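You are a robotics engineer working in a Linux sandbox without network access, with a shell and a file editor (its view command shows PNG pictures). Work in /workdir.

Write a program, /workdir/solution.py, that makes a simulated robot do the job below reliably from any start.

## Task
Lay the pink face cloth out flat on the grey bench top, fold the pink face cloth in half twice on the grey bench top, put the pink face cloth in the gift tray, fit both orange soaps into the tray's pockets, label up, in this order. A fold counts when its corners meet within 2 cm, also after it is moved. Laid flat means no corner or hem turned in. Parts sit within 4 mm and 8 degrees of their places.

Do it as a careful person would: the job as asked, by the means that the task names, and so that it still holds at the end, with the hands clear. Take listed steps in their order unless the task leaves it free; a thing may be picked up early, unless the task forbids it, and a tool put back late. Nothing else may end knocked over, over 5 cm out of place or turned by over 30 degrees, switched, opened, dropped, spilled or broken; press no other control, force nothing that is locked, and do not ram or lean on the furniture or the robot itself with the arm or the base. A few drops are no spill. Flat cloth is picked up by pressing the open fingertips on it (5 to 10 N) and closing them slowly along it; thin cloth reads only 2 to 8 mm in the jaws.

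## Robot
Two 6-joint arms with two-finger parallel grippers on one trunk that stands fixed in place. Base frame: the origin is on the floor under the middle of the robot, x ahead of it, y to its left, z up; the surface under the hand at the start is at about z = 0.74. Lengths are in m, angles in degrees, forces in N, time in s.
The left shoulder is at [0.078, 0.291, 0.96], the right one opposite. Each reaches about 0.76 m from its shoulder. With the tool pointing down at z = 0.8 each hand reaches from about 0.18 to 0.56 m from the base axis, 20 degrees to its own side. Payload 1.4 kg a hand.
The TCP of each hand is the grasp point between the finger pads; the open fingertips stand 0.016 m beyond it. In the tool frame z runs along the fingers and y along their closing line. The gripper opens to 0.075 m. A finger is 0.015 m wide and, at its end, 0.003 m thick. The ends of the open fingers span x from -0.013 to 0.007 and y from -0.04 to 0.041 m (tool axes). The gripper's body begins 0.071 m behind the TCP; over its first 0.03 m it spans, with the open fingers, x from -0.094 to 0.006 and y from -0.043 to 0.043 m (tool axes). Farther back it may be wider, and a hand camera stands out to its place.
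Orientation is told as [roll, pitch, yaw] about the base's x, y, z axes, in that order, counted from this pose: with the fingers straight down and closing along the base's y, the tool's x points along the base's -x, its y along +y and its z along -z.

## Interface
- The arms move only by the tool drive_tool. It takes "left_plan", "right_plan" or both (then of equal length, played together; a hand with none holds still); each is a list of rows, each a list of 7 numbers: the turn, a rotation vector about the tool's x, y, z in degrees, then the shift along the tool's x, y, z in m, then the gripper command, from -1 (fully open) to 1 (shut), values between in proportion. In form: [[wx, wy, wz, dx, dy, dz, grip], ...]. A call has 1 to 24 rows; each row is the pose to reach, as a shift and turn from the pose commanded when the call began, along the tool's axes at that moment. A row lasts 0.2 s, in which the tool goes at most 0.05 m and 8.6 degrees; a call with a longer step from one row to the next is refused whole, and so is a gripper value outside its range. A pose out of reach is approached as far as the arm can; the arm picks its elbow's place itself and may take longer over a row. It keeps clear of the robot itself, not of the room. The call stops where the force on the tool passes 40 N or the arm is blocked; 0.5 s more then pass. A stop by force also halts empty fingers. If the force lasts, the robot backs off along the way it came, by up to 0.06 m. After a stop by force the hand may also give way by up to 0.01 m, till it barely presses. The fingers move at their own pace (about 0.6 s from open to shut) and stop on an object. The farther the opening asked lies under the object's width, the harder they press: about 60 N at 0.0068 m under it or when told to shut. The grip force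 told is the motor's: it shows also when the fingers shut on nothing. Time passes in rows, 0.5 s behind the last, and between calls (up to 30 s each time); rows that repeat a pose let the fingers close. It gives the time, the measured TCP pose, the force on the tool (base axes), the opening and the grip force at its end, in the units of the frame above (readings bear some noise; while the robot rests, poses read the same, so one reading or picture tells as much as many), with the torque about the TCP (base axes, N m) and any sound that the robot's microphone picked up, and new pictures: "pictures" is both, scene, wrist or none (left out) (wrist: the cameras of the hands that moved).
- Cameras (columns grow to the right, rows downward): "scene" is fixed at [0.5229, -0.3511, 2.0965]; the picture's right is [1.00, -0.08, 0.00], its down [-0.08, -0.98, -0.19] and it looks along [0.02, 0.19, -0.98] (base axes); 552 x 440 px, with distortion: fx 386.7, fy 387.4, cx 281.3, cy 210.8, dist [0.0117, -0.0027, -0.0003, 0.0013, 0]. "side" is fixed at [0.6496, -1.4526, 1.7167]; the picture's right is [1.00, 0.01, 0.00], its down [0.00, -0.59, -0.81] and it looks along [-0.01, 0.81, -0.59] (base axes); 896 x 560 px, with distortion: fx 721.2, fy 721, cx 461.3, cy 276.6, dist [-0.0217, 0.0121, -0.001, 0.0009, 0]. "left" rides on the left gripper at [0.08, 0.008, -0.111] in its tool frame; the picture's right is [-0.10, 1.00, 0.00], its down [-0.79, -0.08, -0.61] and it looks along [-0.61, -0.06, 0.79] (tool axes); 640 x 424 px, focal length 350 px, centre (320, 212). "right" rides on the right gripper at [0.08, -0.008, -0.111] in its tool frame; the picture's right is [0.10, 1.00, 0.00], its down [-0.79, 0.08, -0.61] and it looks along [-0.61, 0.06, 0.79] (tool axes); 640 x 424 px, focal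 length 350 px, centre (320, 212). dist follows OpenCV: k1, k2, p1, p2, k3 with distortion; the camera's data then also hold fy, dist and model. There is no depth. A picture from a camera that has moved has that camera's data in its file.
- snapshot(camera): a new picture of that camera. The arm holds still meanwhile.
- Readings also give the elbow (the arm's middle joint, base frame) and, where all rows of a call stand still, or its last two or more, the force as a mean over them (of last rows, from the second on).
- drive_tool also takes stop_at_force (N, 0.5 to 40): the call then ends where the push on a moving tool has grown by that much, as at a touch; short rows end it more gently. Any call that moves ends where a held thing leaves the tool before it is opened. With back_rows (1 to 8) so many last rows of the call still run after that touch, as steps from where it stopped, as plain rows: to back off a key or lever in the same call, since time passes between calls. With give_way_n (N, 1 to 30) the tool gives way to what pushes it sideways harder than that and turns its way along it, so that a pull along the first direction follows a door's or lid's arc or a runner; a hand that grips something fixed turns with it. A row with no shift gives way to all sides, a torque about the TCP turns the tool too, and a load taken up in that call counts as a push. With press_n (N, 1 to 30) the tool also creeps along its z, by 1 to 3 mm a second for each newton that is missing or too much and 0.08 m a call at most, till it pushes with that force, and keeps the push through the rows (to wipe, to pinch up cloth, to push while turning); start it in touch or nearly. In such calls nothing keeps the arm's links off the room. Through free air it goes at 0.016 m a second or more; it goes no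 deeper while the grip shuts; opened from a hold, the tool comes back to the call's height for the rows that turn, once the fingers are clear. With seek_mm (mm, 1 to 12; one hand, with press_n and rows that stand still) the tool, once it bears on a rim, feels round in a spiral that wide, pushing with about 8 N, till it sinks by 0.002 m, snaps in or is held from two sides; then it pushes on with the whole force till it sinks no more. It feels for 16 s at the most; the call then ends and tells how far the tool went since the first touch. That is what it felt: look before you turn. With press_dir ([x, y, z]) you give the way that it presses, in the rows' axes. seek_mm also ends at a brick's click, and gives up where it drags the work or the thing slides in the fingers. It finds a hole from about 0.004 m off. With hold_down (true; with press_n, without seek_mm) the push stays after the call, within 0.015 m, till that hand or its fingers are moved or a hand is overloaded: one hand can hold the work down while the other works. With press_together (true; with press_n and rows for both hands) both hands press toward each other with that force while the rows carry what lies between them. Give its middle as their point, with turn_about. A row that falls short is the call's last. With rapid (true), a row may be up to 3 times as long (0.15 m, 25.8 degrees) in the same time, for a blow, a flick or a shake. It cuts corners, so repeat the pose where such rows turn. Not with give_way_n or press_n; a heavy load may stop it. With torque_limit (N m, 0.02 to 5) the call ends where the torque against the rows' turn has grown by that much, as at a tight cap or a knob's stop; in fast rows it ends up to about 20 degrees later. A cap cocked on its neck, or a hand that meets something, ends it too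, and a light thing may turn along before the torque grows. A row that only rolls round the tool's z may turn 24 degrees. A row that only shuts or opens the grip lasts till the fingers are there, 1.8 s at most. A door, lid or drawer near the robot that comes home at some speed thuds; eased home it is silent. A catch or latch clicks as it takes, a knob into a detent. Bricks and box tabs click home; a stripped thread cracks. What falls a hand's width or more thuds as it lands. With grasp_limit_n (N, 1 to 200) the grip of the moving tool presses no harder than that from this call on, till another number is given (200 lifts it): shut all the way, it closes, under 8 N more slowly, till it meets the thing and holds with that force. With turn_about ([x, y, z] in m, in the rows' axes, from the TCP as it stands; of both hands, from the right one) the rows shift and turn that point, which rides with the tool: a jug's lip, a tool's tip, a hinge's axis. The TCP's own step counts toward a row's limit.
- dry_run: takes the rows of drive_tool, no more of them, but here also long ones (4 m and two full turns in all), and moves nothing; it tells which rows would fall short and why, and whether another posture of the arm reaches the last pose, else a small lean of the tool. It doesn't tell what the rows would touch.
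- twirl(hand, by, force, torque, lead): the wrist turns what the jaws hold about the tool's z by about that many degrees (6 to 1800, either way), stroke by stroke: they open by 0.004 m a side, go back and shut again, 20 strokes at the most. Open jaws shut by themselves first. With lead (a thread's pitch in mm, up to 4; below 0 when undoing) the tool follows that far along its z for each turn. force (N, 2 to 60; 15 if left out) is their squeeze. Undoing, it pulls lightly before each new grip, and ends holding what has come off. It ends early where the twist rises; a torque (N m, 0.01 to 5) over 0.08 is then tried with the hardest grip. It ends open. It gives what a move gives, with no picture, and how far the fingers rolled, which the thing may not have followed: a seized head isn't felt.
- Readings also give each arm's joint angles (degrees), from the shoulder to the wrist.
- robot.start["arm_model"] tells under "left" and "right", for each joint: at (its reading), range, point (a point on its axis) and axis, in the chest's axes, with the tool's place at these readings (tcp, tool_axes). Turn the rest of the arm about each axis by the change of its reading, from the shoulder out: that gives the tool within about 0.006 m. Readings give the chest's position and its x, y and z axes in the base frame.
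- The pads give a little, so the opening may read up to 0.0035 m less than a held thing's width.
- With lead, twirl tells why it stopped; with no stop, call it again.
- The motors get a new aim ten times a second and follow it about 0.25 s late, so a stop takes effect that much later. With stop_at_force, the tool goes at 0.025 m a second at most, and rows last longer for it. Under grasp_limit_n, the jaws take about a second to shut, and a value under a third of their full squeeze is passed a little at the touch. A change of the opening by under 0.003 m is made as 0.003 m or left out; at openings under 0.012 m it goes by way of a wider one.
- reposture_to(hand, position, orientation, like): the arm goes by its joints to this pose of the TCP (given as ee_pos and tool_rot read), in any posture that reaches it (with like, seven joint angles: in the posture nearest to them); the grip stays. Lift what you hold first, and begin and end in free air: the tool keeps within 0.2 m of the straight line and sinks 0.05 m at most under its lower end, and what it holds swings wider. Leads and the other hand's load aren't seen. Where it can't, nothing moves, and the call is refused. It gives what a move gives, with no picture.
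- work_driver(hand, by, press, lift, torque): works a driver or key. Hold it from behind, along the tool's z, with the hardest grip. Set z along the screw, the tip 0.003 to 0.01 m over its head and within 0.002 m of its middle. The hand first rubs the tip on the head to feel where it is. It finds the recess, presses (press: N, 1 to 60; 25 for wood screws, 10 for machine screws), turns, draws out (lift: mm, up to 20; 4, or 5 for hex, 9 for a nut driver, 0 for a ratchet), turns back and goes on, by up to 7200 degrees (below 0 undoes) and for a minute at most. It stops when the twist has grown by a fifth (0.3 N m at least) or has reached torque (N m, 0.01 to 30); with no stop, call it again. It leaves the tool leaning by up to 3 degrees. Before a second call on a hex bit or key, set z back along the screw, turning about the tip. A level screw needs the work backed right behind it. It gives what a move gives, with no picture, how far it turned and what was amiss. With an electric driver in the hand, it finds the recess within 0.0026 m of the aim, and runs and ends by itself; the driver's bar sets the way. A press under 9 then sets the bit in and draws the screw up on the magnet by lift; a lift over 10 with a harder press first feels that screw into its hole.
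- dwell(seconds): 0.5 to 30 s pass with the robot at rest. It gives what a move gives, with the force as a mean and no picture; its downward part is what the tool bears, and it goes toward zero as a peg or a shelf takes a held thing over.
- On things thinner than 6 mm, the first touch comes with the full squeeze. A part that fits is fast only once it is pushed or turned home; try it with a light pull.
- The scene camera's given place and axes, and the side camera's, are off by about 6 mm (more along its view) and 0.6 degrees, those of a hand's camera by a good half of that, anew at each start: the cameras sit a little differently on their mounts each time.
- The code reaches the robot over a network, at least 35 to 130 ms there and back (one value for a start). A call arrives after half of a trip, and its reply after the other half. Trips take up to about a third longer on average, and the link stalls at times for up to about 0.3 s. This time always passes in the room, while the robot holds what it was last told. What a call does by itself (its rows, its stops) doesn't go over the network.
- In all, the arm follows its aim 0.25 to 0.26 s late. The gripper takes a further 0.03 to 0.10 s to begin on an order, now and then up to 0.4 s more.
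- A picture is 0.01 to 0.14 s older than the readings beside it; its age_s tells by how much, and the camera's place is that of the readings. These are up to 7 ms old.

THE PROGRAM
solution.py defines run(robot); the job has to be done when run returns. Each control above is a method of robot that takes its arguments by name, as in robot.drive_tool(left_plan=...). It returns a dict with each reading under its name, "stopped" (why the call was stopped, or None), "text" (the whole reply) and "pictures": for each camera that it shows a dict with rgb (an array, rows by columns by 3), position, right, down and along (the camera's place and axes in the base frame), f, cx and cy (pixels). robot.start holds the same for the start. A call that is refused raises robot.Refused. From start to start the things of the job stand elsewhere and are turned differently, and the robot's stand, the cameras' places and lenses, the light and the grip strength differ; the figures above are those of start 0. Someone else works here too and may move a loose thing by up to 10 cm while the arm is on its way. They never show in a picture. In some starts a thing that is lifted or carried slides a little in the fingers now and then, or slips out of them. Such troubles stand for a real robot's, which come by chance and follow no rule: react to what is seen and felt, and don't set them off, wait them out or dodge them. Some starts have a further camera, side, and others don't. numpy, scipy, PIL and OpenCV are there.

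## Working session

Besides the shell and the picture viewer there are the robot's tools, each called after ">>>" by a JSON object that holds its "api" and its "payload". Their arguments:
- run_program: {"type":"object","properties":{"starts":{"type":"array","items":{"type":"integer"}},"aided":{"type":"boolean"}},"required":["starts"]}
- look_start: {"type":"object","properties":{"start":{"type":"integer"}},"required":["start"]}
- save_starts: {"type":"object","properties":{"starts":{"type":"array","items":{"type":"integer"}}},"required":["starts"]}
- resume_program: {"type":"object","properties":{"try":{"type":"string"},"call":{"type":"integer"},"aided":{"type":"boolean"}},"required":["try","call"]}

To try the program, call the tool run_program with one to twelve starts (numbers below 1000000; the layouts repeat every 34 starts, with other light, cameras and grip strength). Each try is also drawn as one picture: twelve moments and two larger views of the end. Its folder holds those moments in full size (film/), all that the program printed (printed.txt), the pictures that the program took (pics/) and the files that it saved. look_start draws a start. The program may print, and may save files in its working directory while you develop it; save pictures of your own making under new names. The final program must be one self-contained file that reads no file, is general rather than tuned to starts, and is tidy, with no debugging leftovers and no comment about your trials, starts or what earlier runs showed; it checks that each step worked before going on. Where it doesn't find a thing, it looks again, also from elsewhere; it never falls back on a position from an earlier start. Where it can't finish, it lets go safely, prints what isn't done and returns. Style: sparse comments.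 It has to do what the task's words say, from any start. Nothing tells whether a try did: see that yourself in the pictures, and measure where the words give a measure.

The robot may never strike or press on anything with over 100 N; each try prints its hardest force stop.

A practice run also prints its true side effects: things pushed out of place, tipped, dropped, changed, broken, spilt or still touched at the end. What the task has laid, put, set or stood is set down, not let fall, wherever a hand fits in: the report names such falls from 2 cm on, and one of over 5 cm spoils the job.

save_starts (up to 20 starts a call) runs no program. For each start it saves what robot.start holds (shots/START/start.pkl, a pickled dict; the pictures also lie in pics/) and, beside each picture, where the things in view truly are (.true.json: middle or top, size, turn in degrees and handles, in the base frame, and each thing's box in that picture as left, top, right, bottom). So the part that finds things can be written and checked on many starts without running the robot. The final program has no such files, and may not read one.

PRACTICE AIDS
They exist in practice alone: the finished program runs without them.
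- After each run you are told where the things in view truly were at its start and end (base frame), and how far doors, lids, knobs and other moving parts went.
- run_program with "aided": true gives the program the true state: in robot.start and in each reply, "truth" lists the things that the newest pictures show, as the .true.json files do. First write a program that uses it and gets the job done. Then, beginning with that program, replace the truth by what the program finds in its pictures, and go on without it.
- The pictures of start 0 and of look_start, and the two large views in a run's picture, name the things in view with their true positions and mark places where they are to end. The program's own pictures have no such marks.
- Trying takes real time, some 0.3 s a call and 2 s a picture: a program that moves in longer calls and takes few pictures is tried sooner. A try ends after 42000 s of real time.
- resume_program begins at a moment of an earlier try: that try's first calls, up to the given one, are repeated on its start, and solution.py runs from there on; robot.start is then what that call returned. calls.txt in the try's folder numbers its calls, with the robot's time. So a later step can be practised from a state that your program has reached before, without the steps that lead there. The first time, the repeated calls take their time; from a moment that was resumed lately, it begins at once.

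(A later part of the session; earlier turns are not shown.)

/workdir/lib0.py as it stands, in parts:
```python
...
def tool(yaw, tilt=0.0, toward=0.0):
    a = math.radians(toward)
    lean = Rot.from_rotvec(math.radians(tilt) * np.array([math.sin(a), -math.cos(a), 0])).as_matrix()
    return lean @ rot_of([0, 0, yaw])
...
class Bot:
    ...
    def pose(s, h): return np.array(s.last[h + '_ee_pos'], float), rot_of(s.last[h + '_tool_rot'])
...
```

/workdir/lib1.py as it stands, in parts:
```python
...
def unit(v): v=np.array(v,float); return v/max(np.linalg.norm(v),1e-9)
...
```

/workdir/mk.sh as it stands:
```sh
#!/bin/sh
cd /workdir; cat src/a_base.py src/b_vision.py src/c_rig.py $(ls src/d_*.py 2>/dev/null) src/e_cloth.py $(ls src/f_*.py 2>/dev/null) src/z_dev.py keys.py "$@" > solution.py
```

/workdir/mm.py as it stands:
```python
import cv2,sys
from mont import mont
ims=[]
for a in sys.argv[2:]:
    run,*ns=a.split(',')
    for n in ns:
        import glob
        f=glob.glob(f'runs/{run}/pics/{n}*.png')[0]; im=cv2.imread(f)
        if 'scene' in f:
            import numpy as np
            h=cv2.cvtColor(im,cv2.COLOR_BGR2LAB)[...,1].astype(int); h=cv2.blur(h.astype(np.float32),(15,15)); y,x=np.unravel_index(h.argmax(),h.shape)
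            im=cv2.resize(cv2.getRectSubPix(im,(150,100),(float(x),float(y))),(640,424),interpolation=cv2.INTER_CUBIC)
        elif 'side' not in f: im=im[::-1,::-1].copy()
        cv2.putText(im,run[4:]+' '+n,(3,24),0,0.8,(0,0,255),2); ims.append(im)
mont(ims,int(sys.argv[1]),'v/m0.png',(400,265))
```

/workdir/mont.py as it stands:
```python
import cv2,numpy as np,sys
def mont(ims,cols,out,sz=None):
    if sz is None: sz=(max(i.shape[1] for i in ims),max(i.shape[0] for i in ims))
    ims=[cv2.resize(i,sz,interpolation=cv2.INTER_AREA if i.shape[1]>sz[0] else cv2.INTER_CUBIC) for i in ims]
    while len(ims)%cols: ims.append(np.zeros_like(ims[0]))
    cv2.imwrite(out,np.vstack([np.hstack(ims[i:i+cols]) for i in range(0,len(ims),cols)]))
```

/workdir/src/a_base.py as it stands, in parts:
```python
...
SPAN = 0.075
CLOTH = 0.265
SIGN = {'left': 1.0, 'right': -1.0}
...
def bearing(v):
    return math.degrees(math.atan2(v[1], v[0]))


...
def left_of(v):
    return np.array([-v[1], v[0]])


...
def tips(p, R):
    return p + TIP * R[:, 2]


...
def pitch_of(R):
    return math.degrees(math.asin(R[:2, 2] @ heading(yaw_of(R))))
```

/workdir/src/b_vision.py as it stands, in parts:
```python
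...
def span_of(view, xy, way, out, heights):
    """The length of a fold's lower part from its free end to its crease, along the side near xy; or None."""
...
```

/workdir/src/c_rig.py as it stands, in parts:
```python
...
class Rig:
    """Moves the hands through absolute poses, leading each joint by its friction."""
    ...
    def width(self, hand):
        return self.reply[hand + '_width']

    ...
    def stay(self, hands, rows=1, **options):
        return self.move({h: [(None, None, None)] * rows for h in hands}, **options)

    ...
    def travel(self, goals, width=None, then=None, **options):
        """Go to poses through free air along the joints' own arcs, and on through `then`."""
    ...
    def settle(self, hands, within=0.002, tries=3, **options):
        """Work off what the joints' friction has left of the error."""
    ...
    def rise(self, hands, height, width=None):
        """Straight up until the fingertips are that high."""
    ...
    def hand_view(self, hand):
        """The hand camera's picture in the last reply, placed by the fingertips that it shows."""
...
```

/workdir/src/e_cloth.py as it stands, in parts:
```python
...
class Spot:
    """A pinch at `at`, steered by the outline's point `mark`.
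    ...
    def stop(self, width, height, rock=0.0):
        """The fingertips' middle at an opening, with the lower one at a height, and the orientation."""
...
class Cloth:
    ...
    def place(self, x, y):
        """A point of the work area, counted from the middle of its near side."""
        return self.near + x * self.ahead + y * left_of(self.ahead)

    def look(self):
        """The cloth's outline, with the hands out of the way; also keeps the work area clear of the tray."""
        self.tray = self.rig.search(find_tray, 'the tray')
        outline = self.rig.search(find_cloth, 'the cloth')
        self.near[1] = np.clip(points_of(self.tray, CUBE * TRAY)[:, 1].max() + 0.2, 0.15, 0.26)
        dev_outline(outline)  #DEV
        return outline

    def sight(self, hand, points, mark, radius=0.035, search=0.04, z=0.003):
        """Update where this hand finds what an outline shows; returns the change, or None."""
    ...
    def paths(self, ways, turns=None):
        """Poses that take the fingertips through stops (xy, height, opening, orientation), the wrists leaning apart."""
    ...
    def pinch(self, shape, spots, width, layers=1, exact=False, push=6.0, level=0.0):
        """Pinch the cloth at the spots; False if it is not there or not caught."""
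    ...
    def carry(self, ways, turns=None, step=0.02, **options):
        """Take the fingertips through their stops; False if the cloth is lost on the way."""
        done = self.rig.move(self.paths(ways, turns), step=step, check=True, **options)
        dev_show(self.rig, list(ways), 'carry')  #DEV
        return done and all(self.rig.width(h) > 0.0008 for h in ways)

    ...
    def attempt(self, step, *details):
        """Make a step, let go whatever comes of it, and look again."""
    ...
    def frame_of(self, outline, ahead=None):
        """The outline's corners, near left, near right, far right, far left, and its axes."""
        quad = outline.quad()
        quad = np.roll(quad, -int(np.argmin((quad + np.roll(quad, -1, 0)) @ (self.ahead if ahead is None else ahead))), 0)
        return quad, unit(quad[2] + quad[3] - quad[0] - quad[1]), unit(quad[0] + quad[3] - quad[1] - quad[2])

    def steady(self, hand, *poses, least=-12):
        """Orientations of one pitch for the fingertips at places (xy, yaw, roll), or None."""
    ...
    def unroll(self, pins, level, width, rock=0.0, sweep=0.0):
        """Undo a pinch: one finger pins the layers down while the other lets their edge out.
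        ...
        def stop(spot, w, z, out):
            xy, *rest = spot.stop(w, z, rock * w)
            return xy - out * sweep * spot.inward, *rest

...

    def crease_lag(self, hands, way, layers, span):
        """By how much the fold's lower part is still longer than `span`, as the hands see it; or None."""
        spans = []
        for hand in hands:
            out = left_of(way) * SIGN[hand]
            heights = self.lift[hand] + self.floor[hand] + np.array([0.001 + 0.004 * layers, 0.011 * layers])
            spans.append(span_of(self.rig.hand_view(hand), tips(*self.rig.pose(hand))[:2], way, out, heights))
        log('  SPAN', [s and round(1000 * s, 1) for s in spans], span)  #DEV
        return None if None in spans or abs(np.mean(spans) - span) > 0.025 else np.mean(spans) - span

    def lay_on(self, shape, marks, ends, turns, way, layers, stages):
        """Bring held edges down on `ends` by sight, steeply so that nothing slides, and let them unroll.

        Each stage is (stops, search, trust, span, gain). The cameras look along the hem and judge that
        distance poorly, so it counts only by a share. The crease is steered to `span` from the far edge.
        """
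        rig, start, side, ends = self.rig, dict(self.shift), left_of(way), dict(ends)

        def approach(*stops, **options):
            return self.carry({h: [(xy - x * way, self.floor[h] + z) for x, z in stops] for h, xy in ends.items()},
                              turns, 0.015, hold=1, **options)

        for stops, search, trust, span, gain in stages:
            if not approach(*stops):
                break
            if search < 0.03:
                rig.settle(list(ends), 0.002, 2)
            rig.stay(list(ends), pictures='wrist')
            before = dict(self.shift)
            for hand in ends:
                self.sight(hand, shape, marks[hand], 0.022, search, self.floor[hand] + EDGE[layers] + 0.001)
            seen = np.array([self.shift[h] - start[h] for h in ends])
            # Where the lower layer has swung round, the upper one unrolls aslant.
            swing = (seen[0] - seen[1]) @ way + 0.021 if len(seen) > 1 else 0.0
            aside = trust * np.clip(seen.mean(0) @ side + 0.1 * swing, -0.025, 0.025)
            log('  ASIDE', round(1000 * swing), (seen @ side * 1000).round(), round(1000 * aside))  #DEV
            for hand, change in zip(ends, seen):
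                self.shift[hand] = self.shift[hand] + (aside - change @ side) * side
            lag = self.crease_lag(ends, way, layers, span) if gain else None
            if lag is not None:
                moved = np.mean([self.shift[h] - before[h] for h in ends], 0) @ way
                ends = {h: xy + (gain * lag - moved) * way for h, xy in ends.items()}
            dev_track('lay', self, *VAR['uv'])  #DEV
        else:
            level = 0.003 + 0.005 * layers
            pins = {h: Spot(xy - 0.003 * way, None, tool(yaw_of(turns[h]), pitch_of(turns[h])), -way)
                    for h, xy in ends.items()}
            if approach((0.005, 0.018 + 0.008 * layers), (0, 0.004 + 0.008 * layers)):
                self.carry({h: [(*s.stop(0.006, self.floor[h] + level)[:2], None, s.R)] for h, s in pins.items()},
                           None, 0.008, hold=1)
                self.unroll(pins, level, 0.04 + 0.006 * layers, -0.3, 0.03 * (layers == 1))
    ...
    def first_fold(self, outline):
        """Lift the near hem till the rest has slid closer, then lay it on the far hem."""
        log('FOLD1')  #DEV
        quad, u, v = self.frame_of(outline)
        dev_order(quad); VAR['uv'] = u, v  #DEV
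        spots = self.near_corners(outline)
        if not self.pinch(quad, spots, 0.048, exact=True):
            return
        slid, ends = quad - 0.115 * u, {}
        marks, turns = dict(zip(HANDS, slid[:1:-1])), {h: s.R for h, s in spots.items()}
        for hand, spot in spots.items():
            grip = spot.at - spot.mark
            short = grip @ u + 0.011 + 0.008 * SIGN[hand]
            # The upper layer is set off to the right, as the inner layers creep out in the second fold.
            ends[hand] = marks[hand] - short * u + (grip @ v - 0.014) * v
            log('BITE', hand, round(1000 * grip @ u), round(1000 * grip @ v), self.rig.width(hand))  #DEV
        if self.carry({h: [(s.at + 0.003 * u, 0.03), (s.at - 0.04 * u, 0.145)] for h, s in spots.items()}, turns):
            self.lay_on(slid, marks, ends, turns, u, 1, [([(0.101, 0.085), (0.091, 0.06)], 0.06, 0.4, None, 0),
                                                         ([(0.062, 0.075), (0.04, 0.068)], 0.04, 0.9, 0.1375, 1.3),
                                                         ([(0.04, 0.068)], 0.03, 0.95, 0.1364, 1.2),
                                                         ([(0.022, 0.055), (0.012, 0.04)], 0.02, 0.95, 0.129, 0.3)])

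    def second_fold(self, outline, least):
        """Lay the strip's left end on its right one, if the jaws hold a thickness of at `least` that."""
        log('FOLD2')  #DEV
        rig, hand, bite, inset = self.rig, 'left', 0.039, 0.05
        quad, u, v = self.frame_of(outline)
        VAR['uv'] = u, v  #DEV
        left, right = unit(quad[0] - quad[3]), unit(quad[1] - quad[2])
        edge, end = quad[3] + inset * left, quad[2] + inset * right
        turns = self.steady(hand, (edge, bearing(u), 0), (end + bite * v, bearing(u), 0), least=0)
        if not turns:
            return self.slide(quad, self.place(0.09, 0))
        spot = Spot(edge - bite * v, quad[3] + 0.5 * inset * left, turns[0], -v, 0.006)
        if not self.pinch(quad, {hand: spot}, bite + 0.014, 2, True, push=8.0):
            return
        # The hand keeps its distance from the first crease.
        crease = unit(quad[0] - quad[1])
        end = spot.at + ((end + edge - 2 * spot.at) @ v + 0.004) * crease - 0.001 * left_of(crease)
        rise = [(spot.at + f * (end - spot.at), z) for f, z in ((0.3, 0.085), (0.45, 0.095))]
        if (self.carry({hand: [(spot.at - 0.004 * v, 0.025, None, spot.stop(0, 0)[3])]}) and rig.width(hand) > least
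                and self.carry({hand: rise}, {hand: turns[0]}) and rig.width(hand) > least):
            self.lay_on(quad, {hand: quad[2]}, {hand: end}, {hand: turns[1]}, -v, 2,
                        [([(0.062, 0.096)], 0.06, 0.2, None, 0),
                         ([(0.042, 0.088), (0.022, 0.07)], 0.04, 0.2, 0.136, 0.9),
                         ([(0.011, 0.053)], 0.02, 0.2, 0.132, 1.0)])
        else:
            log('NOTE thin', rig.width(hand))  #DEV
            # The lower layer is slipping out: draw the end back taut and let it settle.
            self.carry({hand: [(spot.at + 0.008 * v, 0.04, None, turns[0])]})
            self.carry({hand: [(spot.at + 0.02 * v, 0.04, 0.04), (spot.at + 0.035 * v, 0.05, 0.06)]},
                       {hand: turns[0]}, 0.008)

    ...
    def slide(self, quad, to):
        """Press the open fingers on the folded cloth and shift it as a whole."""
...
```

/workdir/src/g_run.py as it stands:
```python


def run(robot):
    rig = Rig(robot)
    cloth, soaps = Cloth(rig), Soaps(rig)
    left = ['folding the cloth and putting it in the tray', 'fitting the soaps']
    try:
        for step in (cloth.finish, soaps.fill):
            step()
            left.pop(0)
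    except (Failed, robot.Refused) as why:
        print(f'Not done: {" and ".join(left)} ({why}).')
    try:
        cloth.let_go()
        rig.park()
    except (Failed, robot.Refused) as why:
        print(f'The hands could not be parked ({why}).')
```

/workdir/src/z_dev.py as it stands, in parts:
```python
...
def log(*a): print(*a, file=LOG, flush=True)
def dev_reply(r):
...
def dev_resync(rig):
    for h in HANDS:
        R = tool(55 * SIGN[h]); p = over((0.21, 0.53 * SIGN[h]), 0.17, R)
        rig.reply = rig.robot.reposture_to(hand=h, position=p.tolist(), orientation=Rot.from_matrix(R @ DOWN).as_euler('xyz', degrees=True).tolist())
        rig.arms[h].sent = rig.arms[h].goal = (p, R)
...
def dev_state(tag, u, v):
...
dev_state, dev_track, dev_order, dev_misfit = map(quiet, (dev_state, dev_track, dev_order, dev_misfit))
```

```bash
cd /workdir; cat r23.py | head -40; python3 r23.py 045 046 047 050 051 | tail -32
```

```text
import re,glob,sys,numpy as np
from r22 import nums,st
np.set_printoptions(precision=1,suppress=True,linewidth=200)
R=[]
for r in sys.argv[1:]:
  for f in sorted(glob.glob(f'runs/{r}_start*/log.txt')):
    c={'name':f.split('/')[1].replace('_start','_')}; ph=None
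    for l in open(f):
        l=l.rstrip()
        if l=='FOLD1': ph=1; c.update(bite=[],span=[],aside=[],lv=[],g=[])
        if l=='FOLD2': ph=2; c.update(span2=[],aside2=[],g2=None)
        if l=='STOW': break
        if ph==1:
            if l.startswith('BITE'): c['bite'].append(nums(l))
            if l.startswith('  SPAN'): c['span'].append(eval(l[7:].rsplit(' ',1)[0].replace('np.float64','')))
            if l.startswith('  ASIDE'): c['aside'].append(nums(l))
        if ph==2:
            if l.startswith('  SPAN'): c['span2'].append(eval(l[7:].rsplit(' ',1)[0].replace('np.float64','')))
            if l.startswith('  gauge'): c['g2']=nums(l)
            if l.startswith('  pinch'): c['w2']=nums(l.split('w=')[1])[0]*1000
        if l.startswith('ST fold1') and 'B-A' in l: c['f1']=np.array(nums(l.split('B-A')[1].replace('C-D',''))[:4])
        if l.startswith('ST fold2') and st(l): c['f2']=st(l)['v']
    if 'f1' in c and 'f2' in c and abs(c['f2']).max()<45: R.append(c)
if __name__=='__main__':
  for c in R:
    B,C,D=c['f2'].reshape(3,2)
    print(f"{c['name']:8s} f1 BA {c['f1'][:2]} CD {c['f1'][2:]} | f2 BA {B} CD {C-D} DA {D} CB {C-B} w2 {c['w2']:.1f} bite",[b[:2] for b in c['bite']],[round(1000*b[2],1) for b in c['bite']],'span',c['span'][-2:])
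  a=np.array([np.r_[c['f1'],c['f2'][:2],c['f2'][2:4]-c['f2'][4:],c['f2'][4:],c['f2'][2:4]-c['f2'][:2]] for c in R]); print(a.mean(0),a.std(0)); np.set_printoptions(precision=2); print(np.corrcoef(a.T)[:4])
047_132  f1 BA [ 4. -2.] CD [ 3. -9.] | f2 BA [-4. -5.] CD [-17.  -8.] DA [13.  7.] CB [0. 4.] w2 8.4 bite [[37.0, -24.0], [36.0, 24.0]] [3.6, 6.4] span [[141.5, 141.0], [127.1, 128.1]]
047_134  f1 BA [ -9. -11.] CD [-8. -9.] | f2 BA [-10.   8.] CD [-14.   8.] DA [4. 1.] CB [0. 1.] w2 7.0 bite [[35.0, -19.0], [37.0, 20.0]] [3.8, 4.0] span [[135.6, 140.7], [131.3, 131.0]]
047_135  f1 BA [-10. -17.] CD [  0. -16.] | f2 BA [-15.  10.] CD [-5.  0.] DA [-7. 12.] CB [3. 2.] w2 7.5 bite [[39.0, -22.0], [39.0, 22.0]] [6.2, 6.6] span [[134.8, 145.0], [127.9, 133.9]]
050_125  f1 BA [-3. -5.] CD [-22.  -9.] | f2 BA [-3.  2.] CD [-14.  18.] DA [13. -9.] CB [2. 7.] w2 8.0 bite [[34.0, -21.0], [37.0, 28.0]] [4.0, 8.4] span [[135.6, 137.6], [136.2, 128.5]]
050_128  f1 BA [-9. -8.] CD [ -3. -10.] | f2 BA [-8.  6.] CD [-13.   3.] DA [5. 6.] CB [0. 3.] w2 8.0 bite [[32.0, -25.0], [37.0, 31.0]] [5.3, 5.5] span [[132.6, 133.9], [130.1, 124.7]]
050_131  f1 BA [-13. -10.] CD [ -5. -16.] | f2 BA [-12.  13.] CD [-2. -1.] DA [-5. 21.] CB [5. 7.] w2 8.3 bite [[34.0, -20.0], [39.0, 26.0]] [4.2, 3.9] span [[127.1, 145.3], [126.1, 131.1]]
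050_137  f1 BA [  0. -10.] CD [  4. -14.] | f2 BA [-10.   0.] CD [-13.   2.] DA [2. 2.] CB [-1.  4.] w2 6.9 bite [[35.0, -23.0], [36.0, 19.0]] [3.9, 3.9] span [[144.2, 139.5], [134.6, 131.7]]
050_138  f1 BA [ -9. -12.] CD [-13.  -7.] | f2 BA [-11.   6.] CD [-10.   8.] DA [ 0. -4.] CB [ 1. -2.] w2 7.4 bite [[37.0, -23.0], [40.0, 20.0]] [4.1, 4.3] span [[134.8, 140.1], [128.8, 129.6]]
050_139  f1 BA [-8. -9.] CD [  6. -12.] | f2 BA [-9.  4.] CD [-10.  -6.] DA [-2. -2.] CB [ -3. -12.] w2 8.0 bite [[38.0, -30.0], [37.0, 18.0]] [4.0, 4.0] span [[138.1, 134.5], [124.0, 132.9]]
050_140  f1 BA [ -8. -14.] CD [  1. -12.] | f2 BA [-13.   9.] CD [-9.  0.] DA [-4.  8.] CB [ 0. -1.] w2 7.0 bite [[31.0, -22.0], [35.0, 19.0]] [3.6, 3.4] span [[132.7, 144.1], [128.4, 137.2]]
050_205  f1 BA [ -2. -11.] CD [  5. -14.] | f2 BA [-10.   2.] CD [-14.  -2.] DA [3. 4.] CB [-1.  0.] w2 6.7 bite [[38.0, -20.0], [36.0, 17.0]] [4.3, 3.7] span [[137.6, 142.5], [128.1, 133.8]]
050_206  f1 BA [ -8. -14.] CD [  7. -18.] | f2 BA [-14.   4.] CD [-7. -1.] DA [-2.  7.] CB [5. 2.] w2 7.6 bite [[37.0, -27.0], [41.0, 21.0]] [4.0, 4.2] span [[135.2, 140.0], [125.6, 128.8]]
050_207  f1 BA [-6. -7.] CD [  1. -10.] | f2 BA [-8.  5.] CD [-14.  -3.] DA [ 6. 12.] CB [0. 4.] w2 8.7 bite [[35.0, -24.0], [35.0, 29.0]] [3.8, 3.8] span [[138.7, 132.9], [128.3, 132.1]]
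050_213  f1 BA [-13. -17.] CD [ -3. -18.] | f2 BA [-17.  12.] CD [ -3. -14.] DA [-5.  9.] CB [  9. -17.] w2 8.0 bite [[35.0, -24.0], [41.0, 14.0]] [6.8, 3.8] span [[121.4, 149.3], [118.7, 149.6]]
050_214  f1 BA [ -7. -13.] CD [  1. -10.] | f2 BA [-10.   7.] CD [-11.   4.] DA [ 4. -1.] CB [ 3. -4.] w2 7.9 bite [[36.0, -23.0], [37.0, 23.0]] [6.0, 6.3] span [[135.1, 143.7], [128.9, 133.3]]
051_108  f1 BA [-1. -3.] CD [-4. -8.] | f2 BA [-4.  0.] CD [-14.   5.] DA [10.  3.] CB [0. 8.] w2 7.9 bite [[32.0, -18.0], [38.0, 28.0]] [4.0, 4.3] span [[135.7, 141.3], [131.5, 130.1]]
051_110  f1 BA [ 3. -4.] CD [-17.  -4.] | f2 BA [-4. -3.] CD [-16.  11.] DA [12. -6.] CB [0. 8.] w2 7.5 bite [[38.0, -17.0], [39.0, 27.0]] [4.0, 4.0] span [[136.6, 137.7], [134.2, 127.7]]
051_113  f1 BA [-5. -9.] CD [-9. -9.] | f2 BA [-8.  5.] CD [-17.  14.] DA [11. -6.] CB [2. 3.] w2 8.6 bite [[37.0, -24.0], [38.0, 20.0]] [4.4, 3.9] span [[136.0, 137.7], [129.7, 130.5]]
051_122  f1 BA [-6. -8.] CD [-13.  -7.] | f2 BA [-7.  4.] CD [-14.  13.] DA [8. 0.] CB [1. 9.] w2 6.8 bite [[34.0, -22.0], [36.0, 21.0]] [3.9, 4.2] span [[135.2, 137.5], [132.8, 127.9]]
051_129  f1 BA [ 2. -6.] CD [-6. -8.] | f2 BA [-5. -1.] CD [-14.   8.] DA [8. 2.] CB [-1. 11.] w2 8.3 bite [[38.0, -21.0], [35.0, 22.0]] [4.8, 3.8] span [[137.5, 138.3], [131.1, 127.0]]
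051_131  f1 BA [-10.  -9.] CD [-14.  -8.] | f2 BA [-7. 10.] CD [-12.  16.] DA [4. 5.] CB [-1. 11.] w2 7.8 bite [[32.0, -17.0], [40.0, 24.0]] [4.4, 5.2] span [[136.0, 142.6], [134.2, 128.2]]
051_137  f1 BA [ 3. -6.] CD [  1. -10.] | f2 BA [-7. -3.] CD [-13.   0.] DA [8. 1.] CB [2. 4.] w2 6.9 bite [[35.0, -19.0], [37.0, 26.0]] [3.9, 3.9] span [[141.3, 142.4], [130.0, 132.6]]
051_138  f1 BA [ -6. -14.] CD [  5. -15.] | f2 BA [-13.   3.] CD [-7. -5.] DA [-5. 10.] CB [1. 2.] w2 7.5 bite [[32.0, -21.0], [41.0, 20.0]] [3.9, 6.0] span [[133.6, 141.6], [126.3, 131.2]]
051_140  f1 BA [-4. -9.] CD [-14.  -8.] | f2 BA [-6.  2.] CD [-23.  12.] DA [9. 7.] CB [-8. 17.] w2 8.6 bite [[37.0, -24.0], [35.0, 14.0]] [3.8, 4.0] span [[134.7, 145.0], [126.3, 135.4]]
051_205  f1 BA [-3. -6.] CD [ -1. -10.] | f2 BA [-7.  1.] CD [-16.   5.] DA [ 7. -1.] CB [-2.  3.] w2 6.7 bite [[35.0, -21.0], [36.0, 19.0]] [4.2, 3.9] span [[137.5, 142.4], [131.2, 135.3]]
051_206  f1 BA [ -5. -13.] CD [  2. -20.] | f2 BA [-12.   4.] CD [-11.  -8.] DA [-3. 12.] CB [-2.  0.] w2 7.3 bite [[35.0, -24.0], [32.0, 22.0]] [4.2, 4.4] span [[133.5, 141.9], [126.1, 132.4]]
051_214  f1 BA [ -6. -14.] CD [  4. -11.] | f2 BA [-11.   5.] CD [-12.   1.] DA [2. 6.] CB [1. 2.] w2 7.4 bite [[36.0, -23.0], [35.0, 19.0]] [4.2, 4.0] span [[136.5, 145.6], [128.0, 132.5]]
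[ -3.3  -9.4  -1.6 -11.3  -8.9   2.5 -12.2   0.1   3.6   2.9   0.3   0.5] [ 6.7  5.1  8.1  4.8  4.5  6.4  5.1  8.7  7.1 10.3  5.   7.2]
[[ 1.    0.71  0.13  0.54  0.66 -0.98 -0.5  -0.1   0.44 -0.57 -0.48 -0.06]
 [ 0.71  1.   -0.29  0.73  0.96 -0.71 -0.54  0.32  0.65 -0.66 -0.49  0.08]
 [ 0.13 -0.29  1.   -0.42 -0.41 -0.14  0.31 -0.8  -0.46  0.4   0.02 -0.26]
 [ 0.54  0.73 -0.42  1.    0.79 -0.55 -0.62  0.39  0.55 -0.67 -0.56 -0.  ]]
```

```bash
cd /workdir; cat > r27.py <<'E'
import re,glob,numpy as np,cv2
P=[]
for f in sorted(glob.glob('runs/0[3-9]*_start*/log.txt')):
    for l in open(f):
        m=re.match(r'ST fold1 B-A\[(-?\d+), (-?\d+)\] C-D\[(-?\d+), (-?\d+)\] z \[(.*?)\]',l)
        if m: P.append([int(f[5:8])]+[int(x) for x in m.groups()[:4]]+[int(x) for x in m[5].split(',')])
P=np.array(P); P=P[abs(P[:,1:5]).max(1)<40]; print(len(P))
im=np.full((500,1500,3),255,np.uint8)
for k,(i,j) in enumerate(((1,2),(3,4),(1,3))):
    ox=250+500*k
    for g in range(-30,31,10):
        cv2.line(im,(ox+7*g,30),(ox+7*g,470),(200,200,200) if g else (0,0,0)); cv2.line(im,(ox-220,250-7*g),(ox+220,250-7*g),(200,200,200) if g else (0,0,0))
    for p in P:
        cv2.circle(im,(int(ox+7*p[i]+np.random.uniform(-2,2)),int(250-7*p[j]+np.random.uniform(-2,2))),4,(0,0,255) if p[0]>=46 else (255,120,0),-1)
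    cv2.putText(im,['gapR vs oR','gapL vs oL','gapR vs gapL'][k],(ox-200,20),0,0.7,(0,0,0),2)
cv2.imwrite('v/m1.png',im)
E
python3 r27.py
```

```text
100
```

View /workdir/v/m1.png

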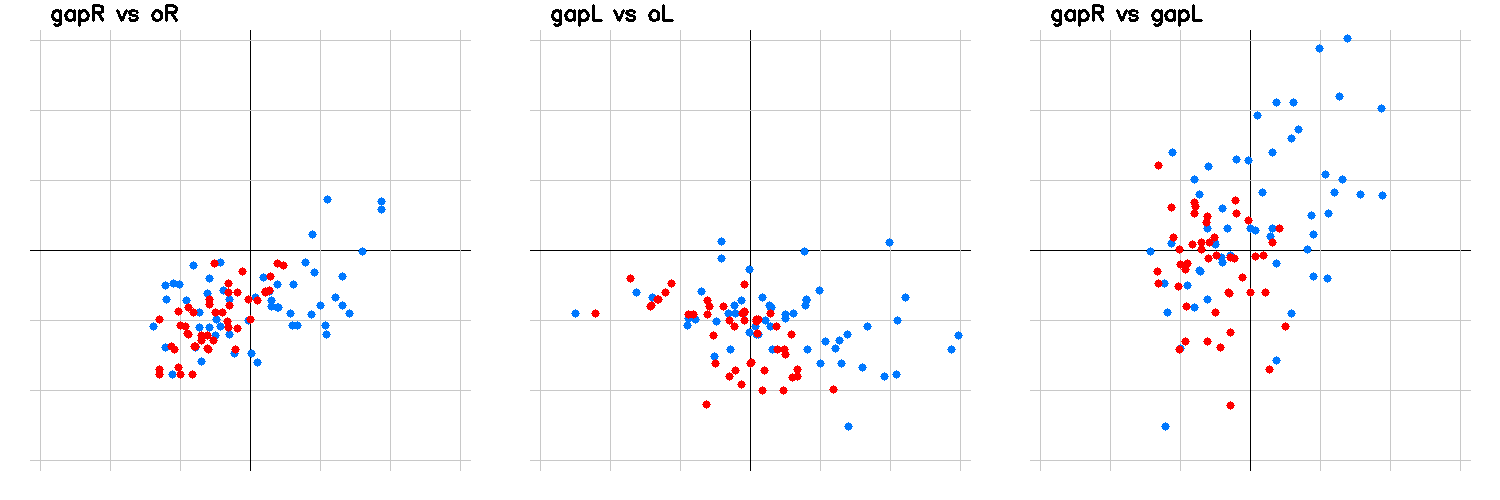

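```bash
cd /workdir; cp src/e_cloth.py v/e_cloth_050.py; python3 - <<'E'
s=open('src/e_cloth.py').read()
old=s[s.index("    def crease_lag("):s.index("    def lay_on(")]
new='''    def spans(self, hands, way, layers):
        """The length of the fold's lower part as each hand sees it, or None."""
        spans = []
        for hand in hands:
            out = left_of(way) * SIGN[hand]
            heights = self.lift[hand] + self.floor[hand] + np.array([0.001 + 0.004 * layers, 0.011 * layers])
            spans.append(span_of(self.rig.hand_view(hand), tips(*self.rig.pose(hand))[:2], way, out, heights))
        log('  SPAN', [s and round(1000 * s, 1) for s in spans], 0)  #DEV
        return None if None in spans else np.array(spans)

'''
s=s.replace(old,new)
s=s.replace('''        Each stage is (stops, search, trust, span, gain). The cameras look along the hem and judge that
        distance poorly, so it counts only by a share. The crease is steered to `span` from the far edge.
''','''        Each stage is (stops, search, trust, spans, gains). The cameras look along the hem and judge that
        distance poorly, so it counts only by a share. The crease is steered to `spans` from the far edge,
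        by one gain for its place and another for its slant.
''')
s=s.replace("for stops, search, trust, span, gain in stages:","for stops, search, trust, wanted, gains in stages:")
s=s.replace('''            lag = self.crease_lag(ends, way, layers, span) if gain else None
            if lag is not None:
                moved = np.mean([self.shift[h] - before[h] for h in ends], 0) @ way
                ends = {h: xy + (gain * lag - moved) * way for h, xy in ends.items()}
''','''            spans = self.spans(ends, way, layers) if wanted else None
            if spans is not None and abs(spans - wanted).max() < 0.025:
                lag, moved = spans - wanted, np.mean([self.shift[h] - before[h] for h in ends], 0) @ way
                pull, slant = gains[0] * lag.mean() - moved, gains[1] * np.clip(lag[0] - lag[-1], -0.01, 0.01)
                ends = {h: xy + (pull + SIGN[h] * slant) * way - slant * side for h, xy in ends.items()}
''')
s=s.replace('''            self.lay_on(slid, marks, ends, turns, u, 1, [([(0.101, 0.085), (0.091, 0.06)], 0.06, 0.4, None, 0),
                                                         ([(0.062, 0.075), (0.04, 0.068)], 0.04, 0.9, 0.1375, 1.3),
                                                         ([(0.04, 0.068)], 0.03, 0.95, 0.1364, 1.2),
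                                                         ([(0.022, 0.055), (0.012, 0.04)], 0.02, 0.95, 0.129, 0.3)])
''','''            self.lay_on(slid, marks, ends, turns, u, 1,
                        [([(0.101, 0.085), (0.091, 0.06)], 0.06, 0.4, None, None),
                         ([(0.062, 0.075), (0.04, 0.068)], 0.04, 0.9, (0.1315, 0.141), (1.3, 0.25)),
                         ([(0.04, 0.068)], 0.03, 0.95, (0.131, 0.139), (1.2, 0.25)),
                         ([(0.022, 0.055), (0.015, 0.044)], 0.02, 0.95, (0.126, 0.131), (0.6, 0.5)),
                         ([(0.012, 0.04)], 0.02, 0.95, (0.1255, 0.13), (0.3, 0.25))])
''')
s=s.replace('''                        [([(0.062, 0.096)], 0.06, 0.2, None, 0),
                         ([(0.042, 0.088), (0.022, 0.07)], 0.04, 0.2, 0.136, 0.9),
                         ([(0.011, 0.053)], 0.02, 0.2, 0.132, 1.0)])''','''                        [([(0.062, 0.096)], 0.06, 0.2, None, None),
                         ([(0.042, 0.088), (0.022, 0.07)], 0.04, 0.2, (0.136,), (0.9, 0)),
                         ([(0.011, 0.053)], 0.02, 0.2, (0.132,), (1.0, 0))])''')
s=s.replace("short = grip @ u + 0.011 + 0.008 * SIGN[hand]","short = grip @ u + 0.009 + 0.005 * SIGN[hand]")
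s=s.replace("(grip @ v - 0.014) * v","(grip @ v - 0.017) * v")
s=s.replace('''        spot = Spot(edge - bite * v, quad[3] + 0.5 * inset * left, turns[0], -v, 0.006)
''','''        spot = Spot(edge - bite * v, quad[3] + 0.5 * inset * left, turns[0], -v, 0.006)
        dev_crease(self, quad, u, v, turns)  #DEV
''')
open('src/e_cloth.py','w').write(s)
E
cat >> src/z_dev.py <<'E'
def dev_crease(job, quad, u, v, turns):
    if not VAR.get('crease'): return
    rig, keep, out = job.rig, dict(job.shift), []
    for corner, s, R in ((quad[1], 1, turns[1]), (quad[0], -1, turns[0])):
        spot = Spot(corner + s * 0.04 * v + 0.035 * u, corner + s * 0.035 * v, R)
        above = lambda z: job.paths({'left': [spot.stop(0.053, z)]})
        rig.travel({'left': above(0.07)['left'][0][:2]}, 0.053, then=above(0.035), hold=1)
        rig.settle(['left'], 0.003, 2); rig.stay(['left'], pictures='wrist')
        c = job.sight('left', quad, spot.mark, 0.03, z=0.011)
        out += [np.array([u, v]) @ (job.shift['left'] - keep['left']) * 1000 if c is not None else None]
        job.shift = dict(keep); rig.rise(['left'], 0.07)
    log('CREASE', out)
E
cat > src/x35.py <<'E'
def cycle(self, outline, V):
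    log('STOW'); log('VARIANT', V)
    rig, hand, bite = self.rig, 'right', V.get('bite', 0.046)
    quad, u, v = self.frame_of(outline, self.spine)
    if V['side'] == 'open':
        w, s, mark = u, 1, quad[1] + 0.02 * v
        at = quad[1] + V.get('inset', 0.027) * unit(quad[0] - quad[1]) + bite * w
        home = self.place(0.12, -0.1)
    else:
        w, s, mark = -v, -1, quad[0] + 0.03 * u
        at = quad[0] + V['inset'] * unit(quad[3] - quad[0]) + bite * w
        home = self.place(0.06, -0.145 + V['inset'])
    yaw = bearing(w) - 90 * s
    turns = self.steady(hand, (at - 0.025 * w, yaw, 8 * s), (at, yaw, 40 * s), (home + 0.06 * w, yaw, 40 * s), (home, yaw, 35 * s), (home - 0.025 * w, yaw, 10 * s), least=-4)
    if not turns: return self.slide(quad, self.place(0.11, -0.08))
    R = tool(yaw, pitch_of(turns[0])); log('  plans', [(0, round(pitch_of(R)), 0)])
    spot = Spot(at, mark, R, w, V.get('step', 0.012))
    if not self.pinch(quad, {hand: spot}, min(bite + 0.018, 0.074), 4, True, 8.0): return
    rig.stay([hand], pictures='wrist'); dev_state('held', u, v)
    if rig.width(hand) < 0.005:
        log('NOTE thin', rig.width(hand)); return self.unroll({hand: spot}, 0.013, bite + 0.012)
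    end = Spot(home, None, R, w, 0.008, spot.trim)
    def down(*stops, **options):
        return self.carry({hand: [(end.at + x * w, self.floor[hand] + z, None, end.stop(0, 0, 0.004 * (z > 0.03))[3]) for x, z in stops]}, **options)
    self.carry({hand: [(spot.at + x * w, z) for x, z in ((0.005, 0.045), (0.025, 0.095), (0.03, 0.15))]}, {hand: spot.stop(0, 0)[3]})
    d = V.get('drag', 0.06) / 0.06
    down((0.06 * d, 0.15), step=0.025, hold=1, pictures='wrist'); dev_state('air', u, v)
    down((0.055 * d, 0.105), (0.035 * d, 0.069), (0.013 * d, 0.044), step=0.012)
    down((0.002, 0.029), (0, 0.022), step=0.01, hold=1, pictures='wrist'); dev_state('down', u, v)
    self.unroll({hand: end}, V.get('level', 0.013), min(bite + 0.012, 0.074))
    rig.stay([hand], pictures='wrist')
    self.spine = u
def cycles(self, outline, variants):
    for i, V in enumerate(variants):
        if not 0.2 < outline.area / CLOTH ** 2 < 0.34: break
        outline = self.attempt(cycle, self, outline, V)
        dev_state('stow', self.spine, left_of(self.spine)); log('BED along 0 0 across 0 0 area', round(outline.area / CLOTH ** 2, 3))
    return outline
def resumed(robot):
    dev_reply(robot.start); VAR['cap'] = 1e9
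    rig = Rig(robot); dev_resync(rig); job = Cloth(rig)
    o = job.look(); q, u, v = job.frame_of(o); job.spine = v
    oc = np.array(TRUTH['pink face cloth']['own_corners']); A, B, C, D = np.argsort(oc[:, 2]); VAR['pairs'] = dict(left=(C, D), right=(B, A)); VAR['order'] = [C, B, A, D]
    dev_state('fold2', v, -u)
    return job, o
E
cat > /tmp/r.py <<'E'
def run(robot):
    try:
        job, o = resumed(robot)
        cycles(job, o, [dict(side='crease', inset=0.06, bite=0.046), dict(side='crease', inset=0.035, bite=0.046), dict(side='crease', inset=0.06, bite=0.036), dict(side='crease', inset=0.035, bite=0.054)])
    except Exception: log('  | EXC', traceback.format_exc()[-600:])
E
sed -n '/def frame_of/,/def near_corners/p' src/e_cloth.py
./mk.sh src/g_run.py src/x35.py /tmp/r.py; W=0.0104 SEQ="[4]" python3 fake.py 4; grep EXC -A12 log.txt; tail -5 log.txt; grep -n snapshot runs/050_start140/calls.txt
```

```text
    def frame_of(self, outline, ahead=None):
        """The outline's corners, near left, near right, far right, far left, and its axes."""
        quad = outline.quad()
        quad = np.roll(quad, -int(np.argmin((quad + np.roll(quad, -1, 0)) @ (self.ahead if ahead is None else ahead))), 0)
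        return quad, unit(quad[2] + quad[3] - quad[0] - quad[1]), unit(quad[0] + quad[3] - quad[1] - quad[2])

    def steady(self, hand, *poses, least=-12):
        """Orientations of one pitch for the fingertips at places (xy, yaw, roll), or None."""
        for pitch in sorted(range(least, 45, 2), key=abs):
            turns = [tool(yaw, pitch, roll) for _, yaw, roll in poses]
            places = [xy + self.shift[hand] for xy, *_ in poses]
            if all(reaches(hand, over(xy + k * unit(xy - base_of(hand)[:2]), z, R), R)
                   for xy, R in zip(places, turns) for k, z in ((-0.006, -0.02), (0.012, 0), (0.012, 0.04))):
                return turns
        return None

    def near_corners(self, outline):
4 223.99999999999991
  carry   t=216 r p=[0.339 0.041 0.737] e=[-0.1 -0.2 -0.6] rot=[-4.  0. 91.] F=[ 0. -1. -1.] w=0.066 ff=0
  carry   t=217 r p=[0.34  0.042 0.786] e=[0.4 0.5 1.2] rot=[-4. -0. 91.] F=[ 0. -1. -1.] w=0.066 ff=0
LOOK t=224/4 area=0.27 angles=[96, 93, 92, 89] open=0.48 top=0.793 oc=[[0.624, 0.242, 0.742], [0.502, 0.247, 0.746], [0.527, 0.112, 0.743], [0.686, 0.118, 0.743]]
ST stow B[-130, 97] C[-124, -62] D[5, 122] max=225 z [2, 3, 3, 6] A [241, -624] top 53 t=224
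BED along 0 0 across 0 0 area 0.265
3:3 3.3 s snapshot
19:19 34.7 s snapshot
41:41 70.2 s snapshot
82:82 118.5 s snapshot
121:121 159.6 s snapshot
142:142 187.2 s snapshot
156:156 201.5 s snapshot
```

>>> {"api": "resume_program", "payload": {"try": "050_start140", "call": 121, "aided": true}}

```text
start 140: the program ran to its end; ended at 327 s after 129 calls; force stops 0; side effects: none; picture: runs/052_start140/film.png
truly, at the start (base frame, m): pink face cloth middle [0.625, 0.208, 0.755], its own corners [[0.624, 0.242, 0.742], [0.502, 0.247, 0.746], [0.527, 0.112, 0.743], [0.686, 0.118, 0.743]], 48% lying open; grey bench top top [0.545, -0.18, 0.74], turned -90.0 degrees; gift tray top [0.438, -0.208, 0.745], turned -79.0 degrees; wooden gift tray middle [0.444, -0.238, 0.756], turned -79.0 degrees; lemongrass guest soap middle [0.237, -0.267, 0.754], turned -87.0 degrees; lemongrass guest soap middle [0.241, -0.345, 0.754], turned -87.0 degrees; white soap tray middle [0.239, -0.306, 0.744], turned -87.0 degrees
truly, at the end (base frame, m): pink face cloth middle [0.39, 0.058, 0.755], its own corners [[0.436, -0.022, 0.755], [0.432, -0.027, 0.744], [0.403, -0.029, 0.743], [0.416, -0.009, 0.743]], 27% lying open; grey bench top top [0.545, -0.18, 0.74], turned -90.0 degrees; gift tray top [0.438, -0.208, 0.745], turned -79.0 degrees; wooden gift tray middle [0.444, -0.238, 0.756], turned -79.0 degrees; lemongrass guest soap middle [0.237, -0.267, 0.754], turned -87.0 degrees; lemongrass guest soap middle [0.241, -0.345, 0.754], turned -87.0 degrees; white soap tray middle [0.239, -0.306, 0.744], turned -87.0 degrees
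```

```bash
cd /workdir; grep -E "^ST|VARIANT|pinch|plans|LEVEL|gauge|NOTE|EXC" runs/052_start140/log.txt | cut -c1-170; ls runs/052_start140/pics | grep -v json | tr '\n' ' '
```

```text
ST fold2 B[-13, 9] C[-12, 8] D[-4, 8] max=16 z [3, 5, 20, 24] A [-23, -494] top 44 t=160
STOW
VARIANT {'side': 'crease', 'inset': 0.06, 'bite': 0.046}
  plans [(0, 0, 0)]
  gauge r in=-0.7 side=-4.1 level=10.0
  LEVEL r layers=4 bench=-2.6 step=7.6 trim=-1.2
  pinch   t=181 r p=[0.381 0.058 0.75 ] e=[-7.9  0.9  0.9] rot=[-38.   0.  95.] F=[-8. -6. 14.] w=0.0124 ff=50.6
ST held B[-13, 9] C[-12, 7] D[-3, 8] max=16 z [3, 5, 20, 25] A [-24, -498] top 52 t=182
ST air B[-23, -2] C[-24, -15] D[-19, -23] max=30 z [38, 64, 71, 83] A [-32, -440] top 194 t=186
ST down B[-16, 7] C[-14, -9] D[-5, -36] max=45 z [3, 3, 3, 16] A [-39, -437] top 70 t=190
ST stow B[-16, 9] C[-19, -5] D[-8, -12] max=22 z [3, 3, 3, 18] A [-41, -436] top 53 t=202
STOW
VARIANT {'side': 'crease', 'inset': 0.035, 'bite': 0.046}
  plans [(0, 0, 0)]
  gauge r in=-7.1 side=-1.2 level=11.5
NOTE again
  gauge r in=-3.1 side=-4.0 level=10.5
  LEVEL r layers=4 bench=-2.8 step=8.1 trim=-0.8
  pinch   t=227 r p=[0.35  0.016 0.749] e=[-10.3  -2.9   0.6] rot=[-37.   2.  92.] F=[-8. -5. 15.] w=0.0117 ff=51.8
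ST held B[-18, 5] C[-19, -5] D[-10, -3] max=20 z [3, 3, 10, 23] A [13, -446] top 49 t=228
ST air B[-14, 1] C[-16, -11] D[-10, -24] max=26 z [57, 75, 78, 86] A [13, -441] top 193 t=232
ST down B[-12, 10] C[-9, -8] D[-4, -16] max=27 z [3, 3, 7, 26] A [4, -451] top 74 t=236
ST stow B[-12, 10] C[-15, -4] D[-7, -9] max=20 z [3, 3, 7, 21] A [3, -450] top 50 t=247
STOW
VARIANT {'side': 'crease', 'inset': 0.06, 'bite': 0.036}
  plans [(0, 0, 0)]
  gauge r in=1.4 side=-1.2 level=10.8
  LEVEL r layers=4 bench=-2.9 step=8.4 trim=-0.6
  pinch   t=267 r p=[0.35  0.056 0.749] e=[-7.2  0.6  0.3] rot=[-38.   1.  86.] F=[-7. -6. 13.] w=0.0104 ff=53.1
ST held B[-16, 10] C[-18, 2] D[-10, 0] max=19 z [3, 3, 12, 22] A [47, -456] top 46 t=268
ST air B[-31, 2] C[-31, -8] D[-27, -25] max=37 z [29, 57, 58, 71] A [59, -429] top 182 t=272
ST down B[-23, 14] C[-22, 5] D[-17, -25] max=40 z [2, 3, 3, 19] A [47, -440] top 61 t=276
ST stow B[-23, 14] C[-22, 2] D[-18, -14] max=28 z [2, 3, 3, 27] A [46, -441] top 46 t=287
STOW
VARIANT {'side': 'crease', 'inset': 0.035, 'bite': 0.054}
  plans [(0, 0, 0)]
  gauge r in=1.0 side=1.7 level=10.9
  LEVEL r layers=4 bench=-1.9 step=8.5 trim=-0.4
  pinch   t=308 r p=[0.36  0.035 0.749] e=[-10.    3.1   0. ] rot=[-38.   0.  85.] F=[-8. -6. 13.] w=0.0121 ff=51.2
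ST held B[-23, 15] C[-25, -1] D[-19, -3] max=27 z [3, 3, 3, 19] A [72, -440] top 51 t=308
ST air B[-23, -14] C[-22, -19] D[-19, -31] max=38 z [79, 101, 90, 102] A [65, -431] top 201 t=312
ST down B[-21, 10] C[-12, -4] D[-12, -36] max=46 z [4, 3, 3, 14] A [60, -414] top 81 t=317
ST stow B[-22, 10] C[-15, -19] D[-10, -22] max=34 z [3, 3, 4, 15] A [59, -412] top 47 t=327
144_scene.png 147_scene.png 149_right.png 154_right.png 159_right.png 162_right.png 166_right.png 170_right.png 176_right.png 180_scene.png 182_right.png 187_right.png 193_right.png 197_right.png 200_right.png 204_right.png 208_right.png 214_right.png 218_scene.png 220_right.png 224_right.png 230_right.png 232_right.png 236_right.png 241_right.png 246_right.png 250_scene.png 252_right.png 257_right.png 263_right.png 265_right.png 269_right.png 273_right.png 279_right.png 283_scene.png 
```

```bash
cd /workdir; python3 mm.py 4 052_start140,159,162,166,170,197,200,204,208,230,232,236,241,263,265,269,273
```

```text
(no output)
```

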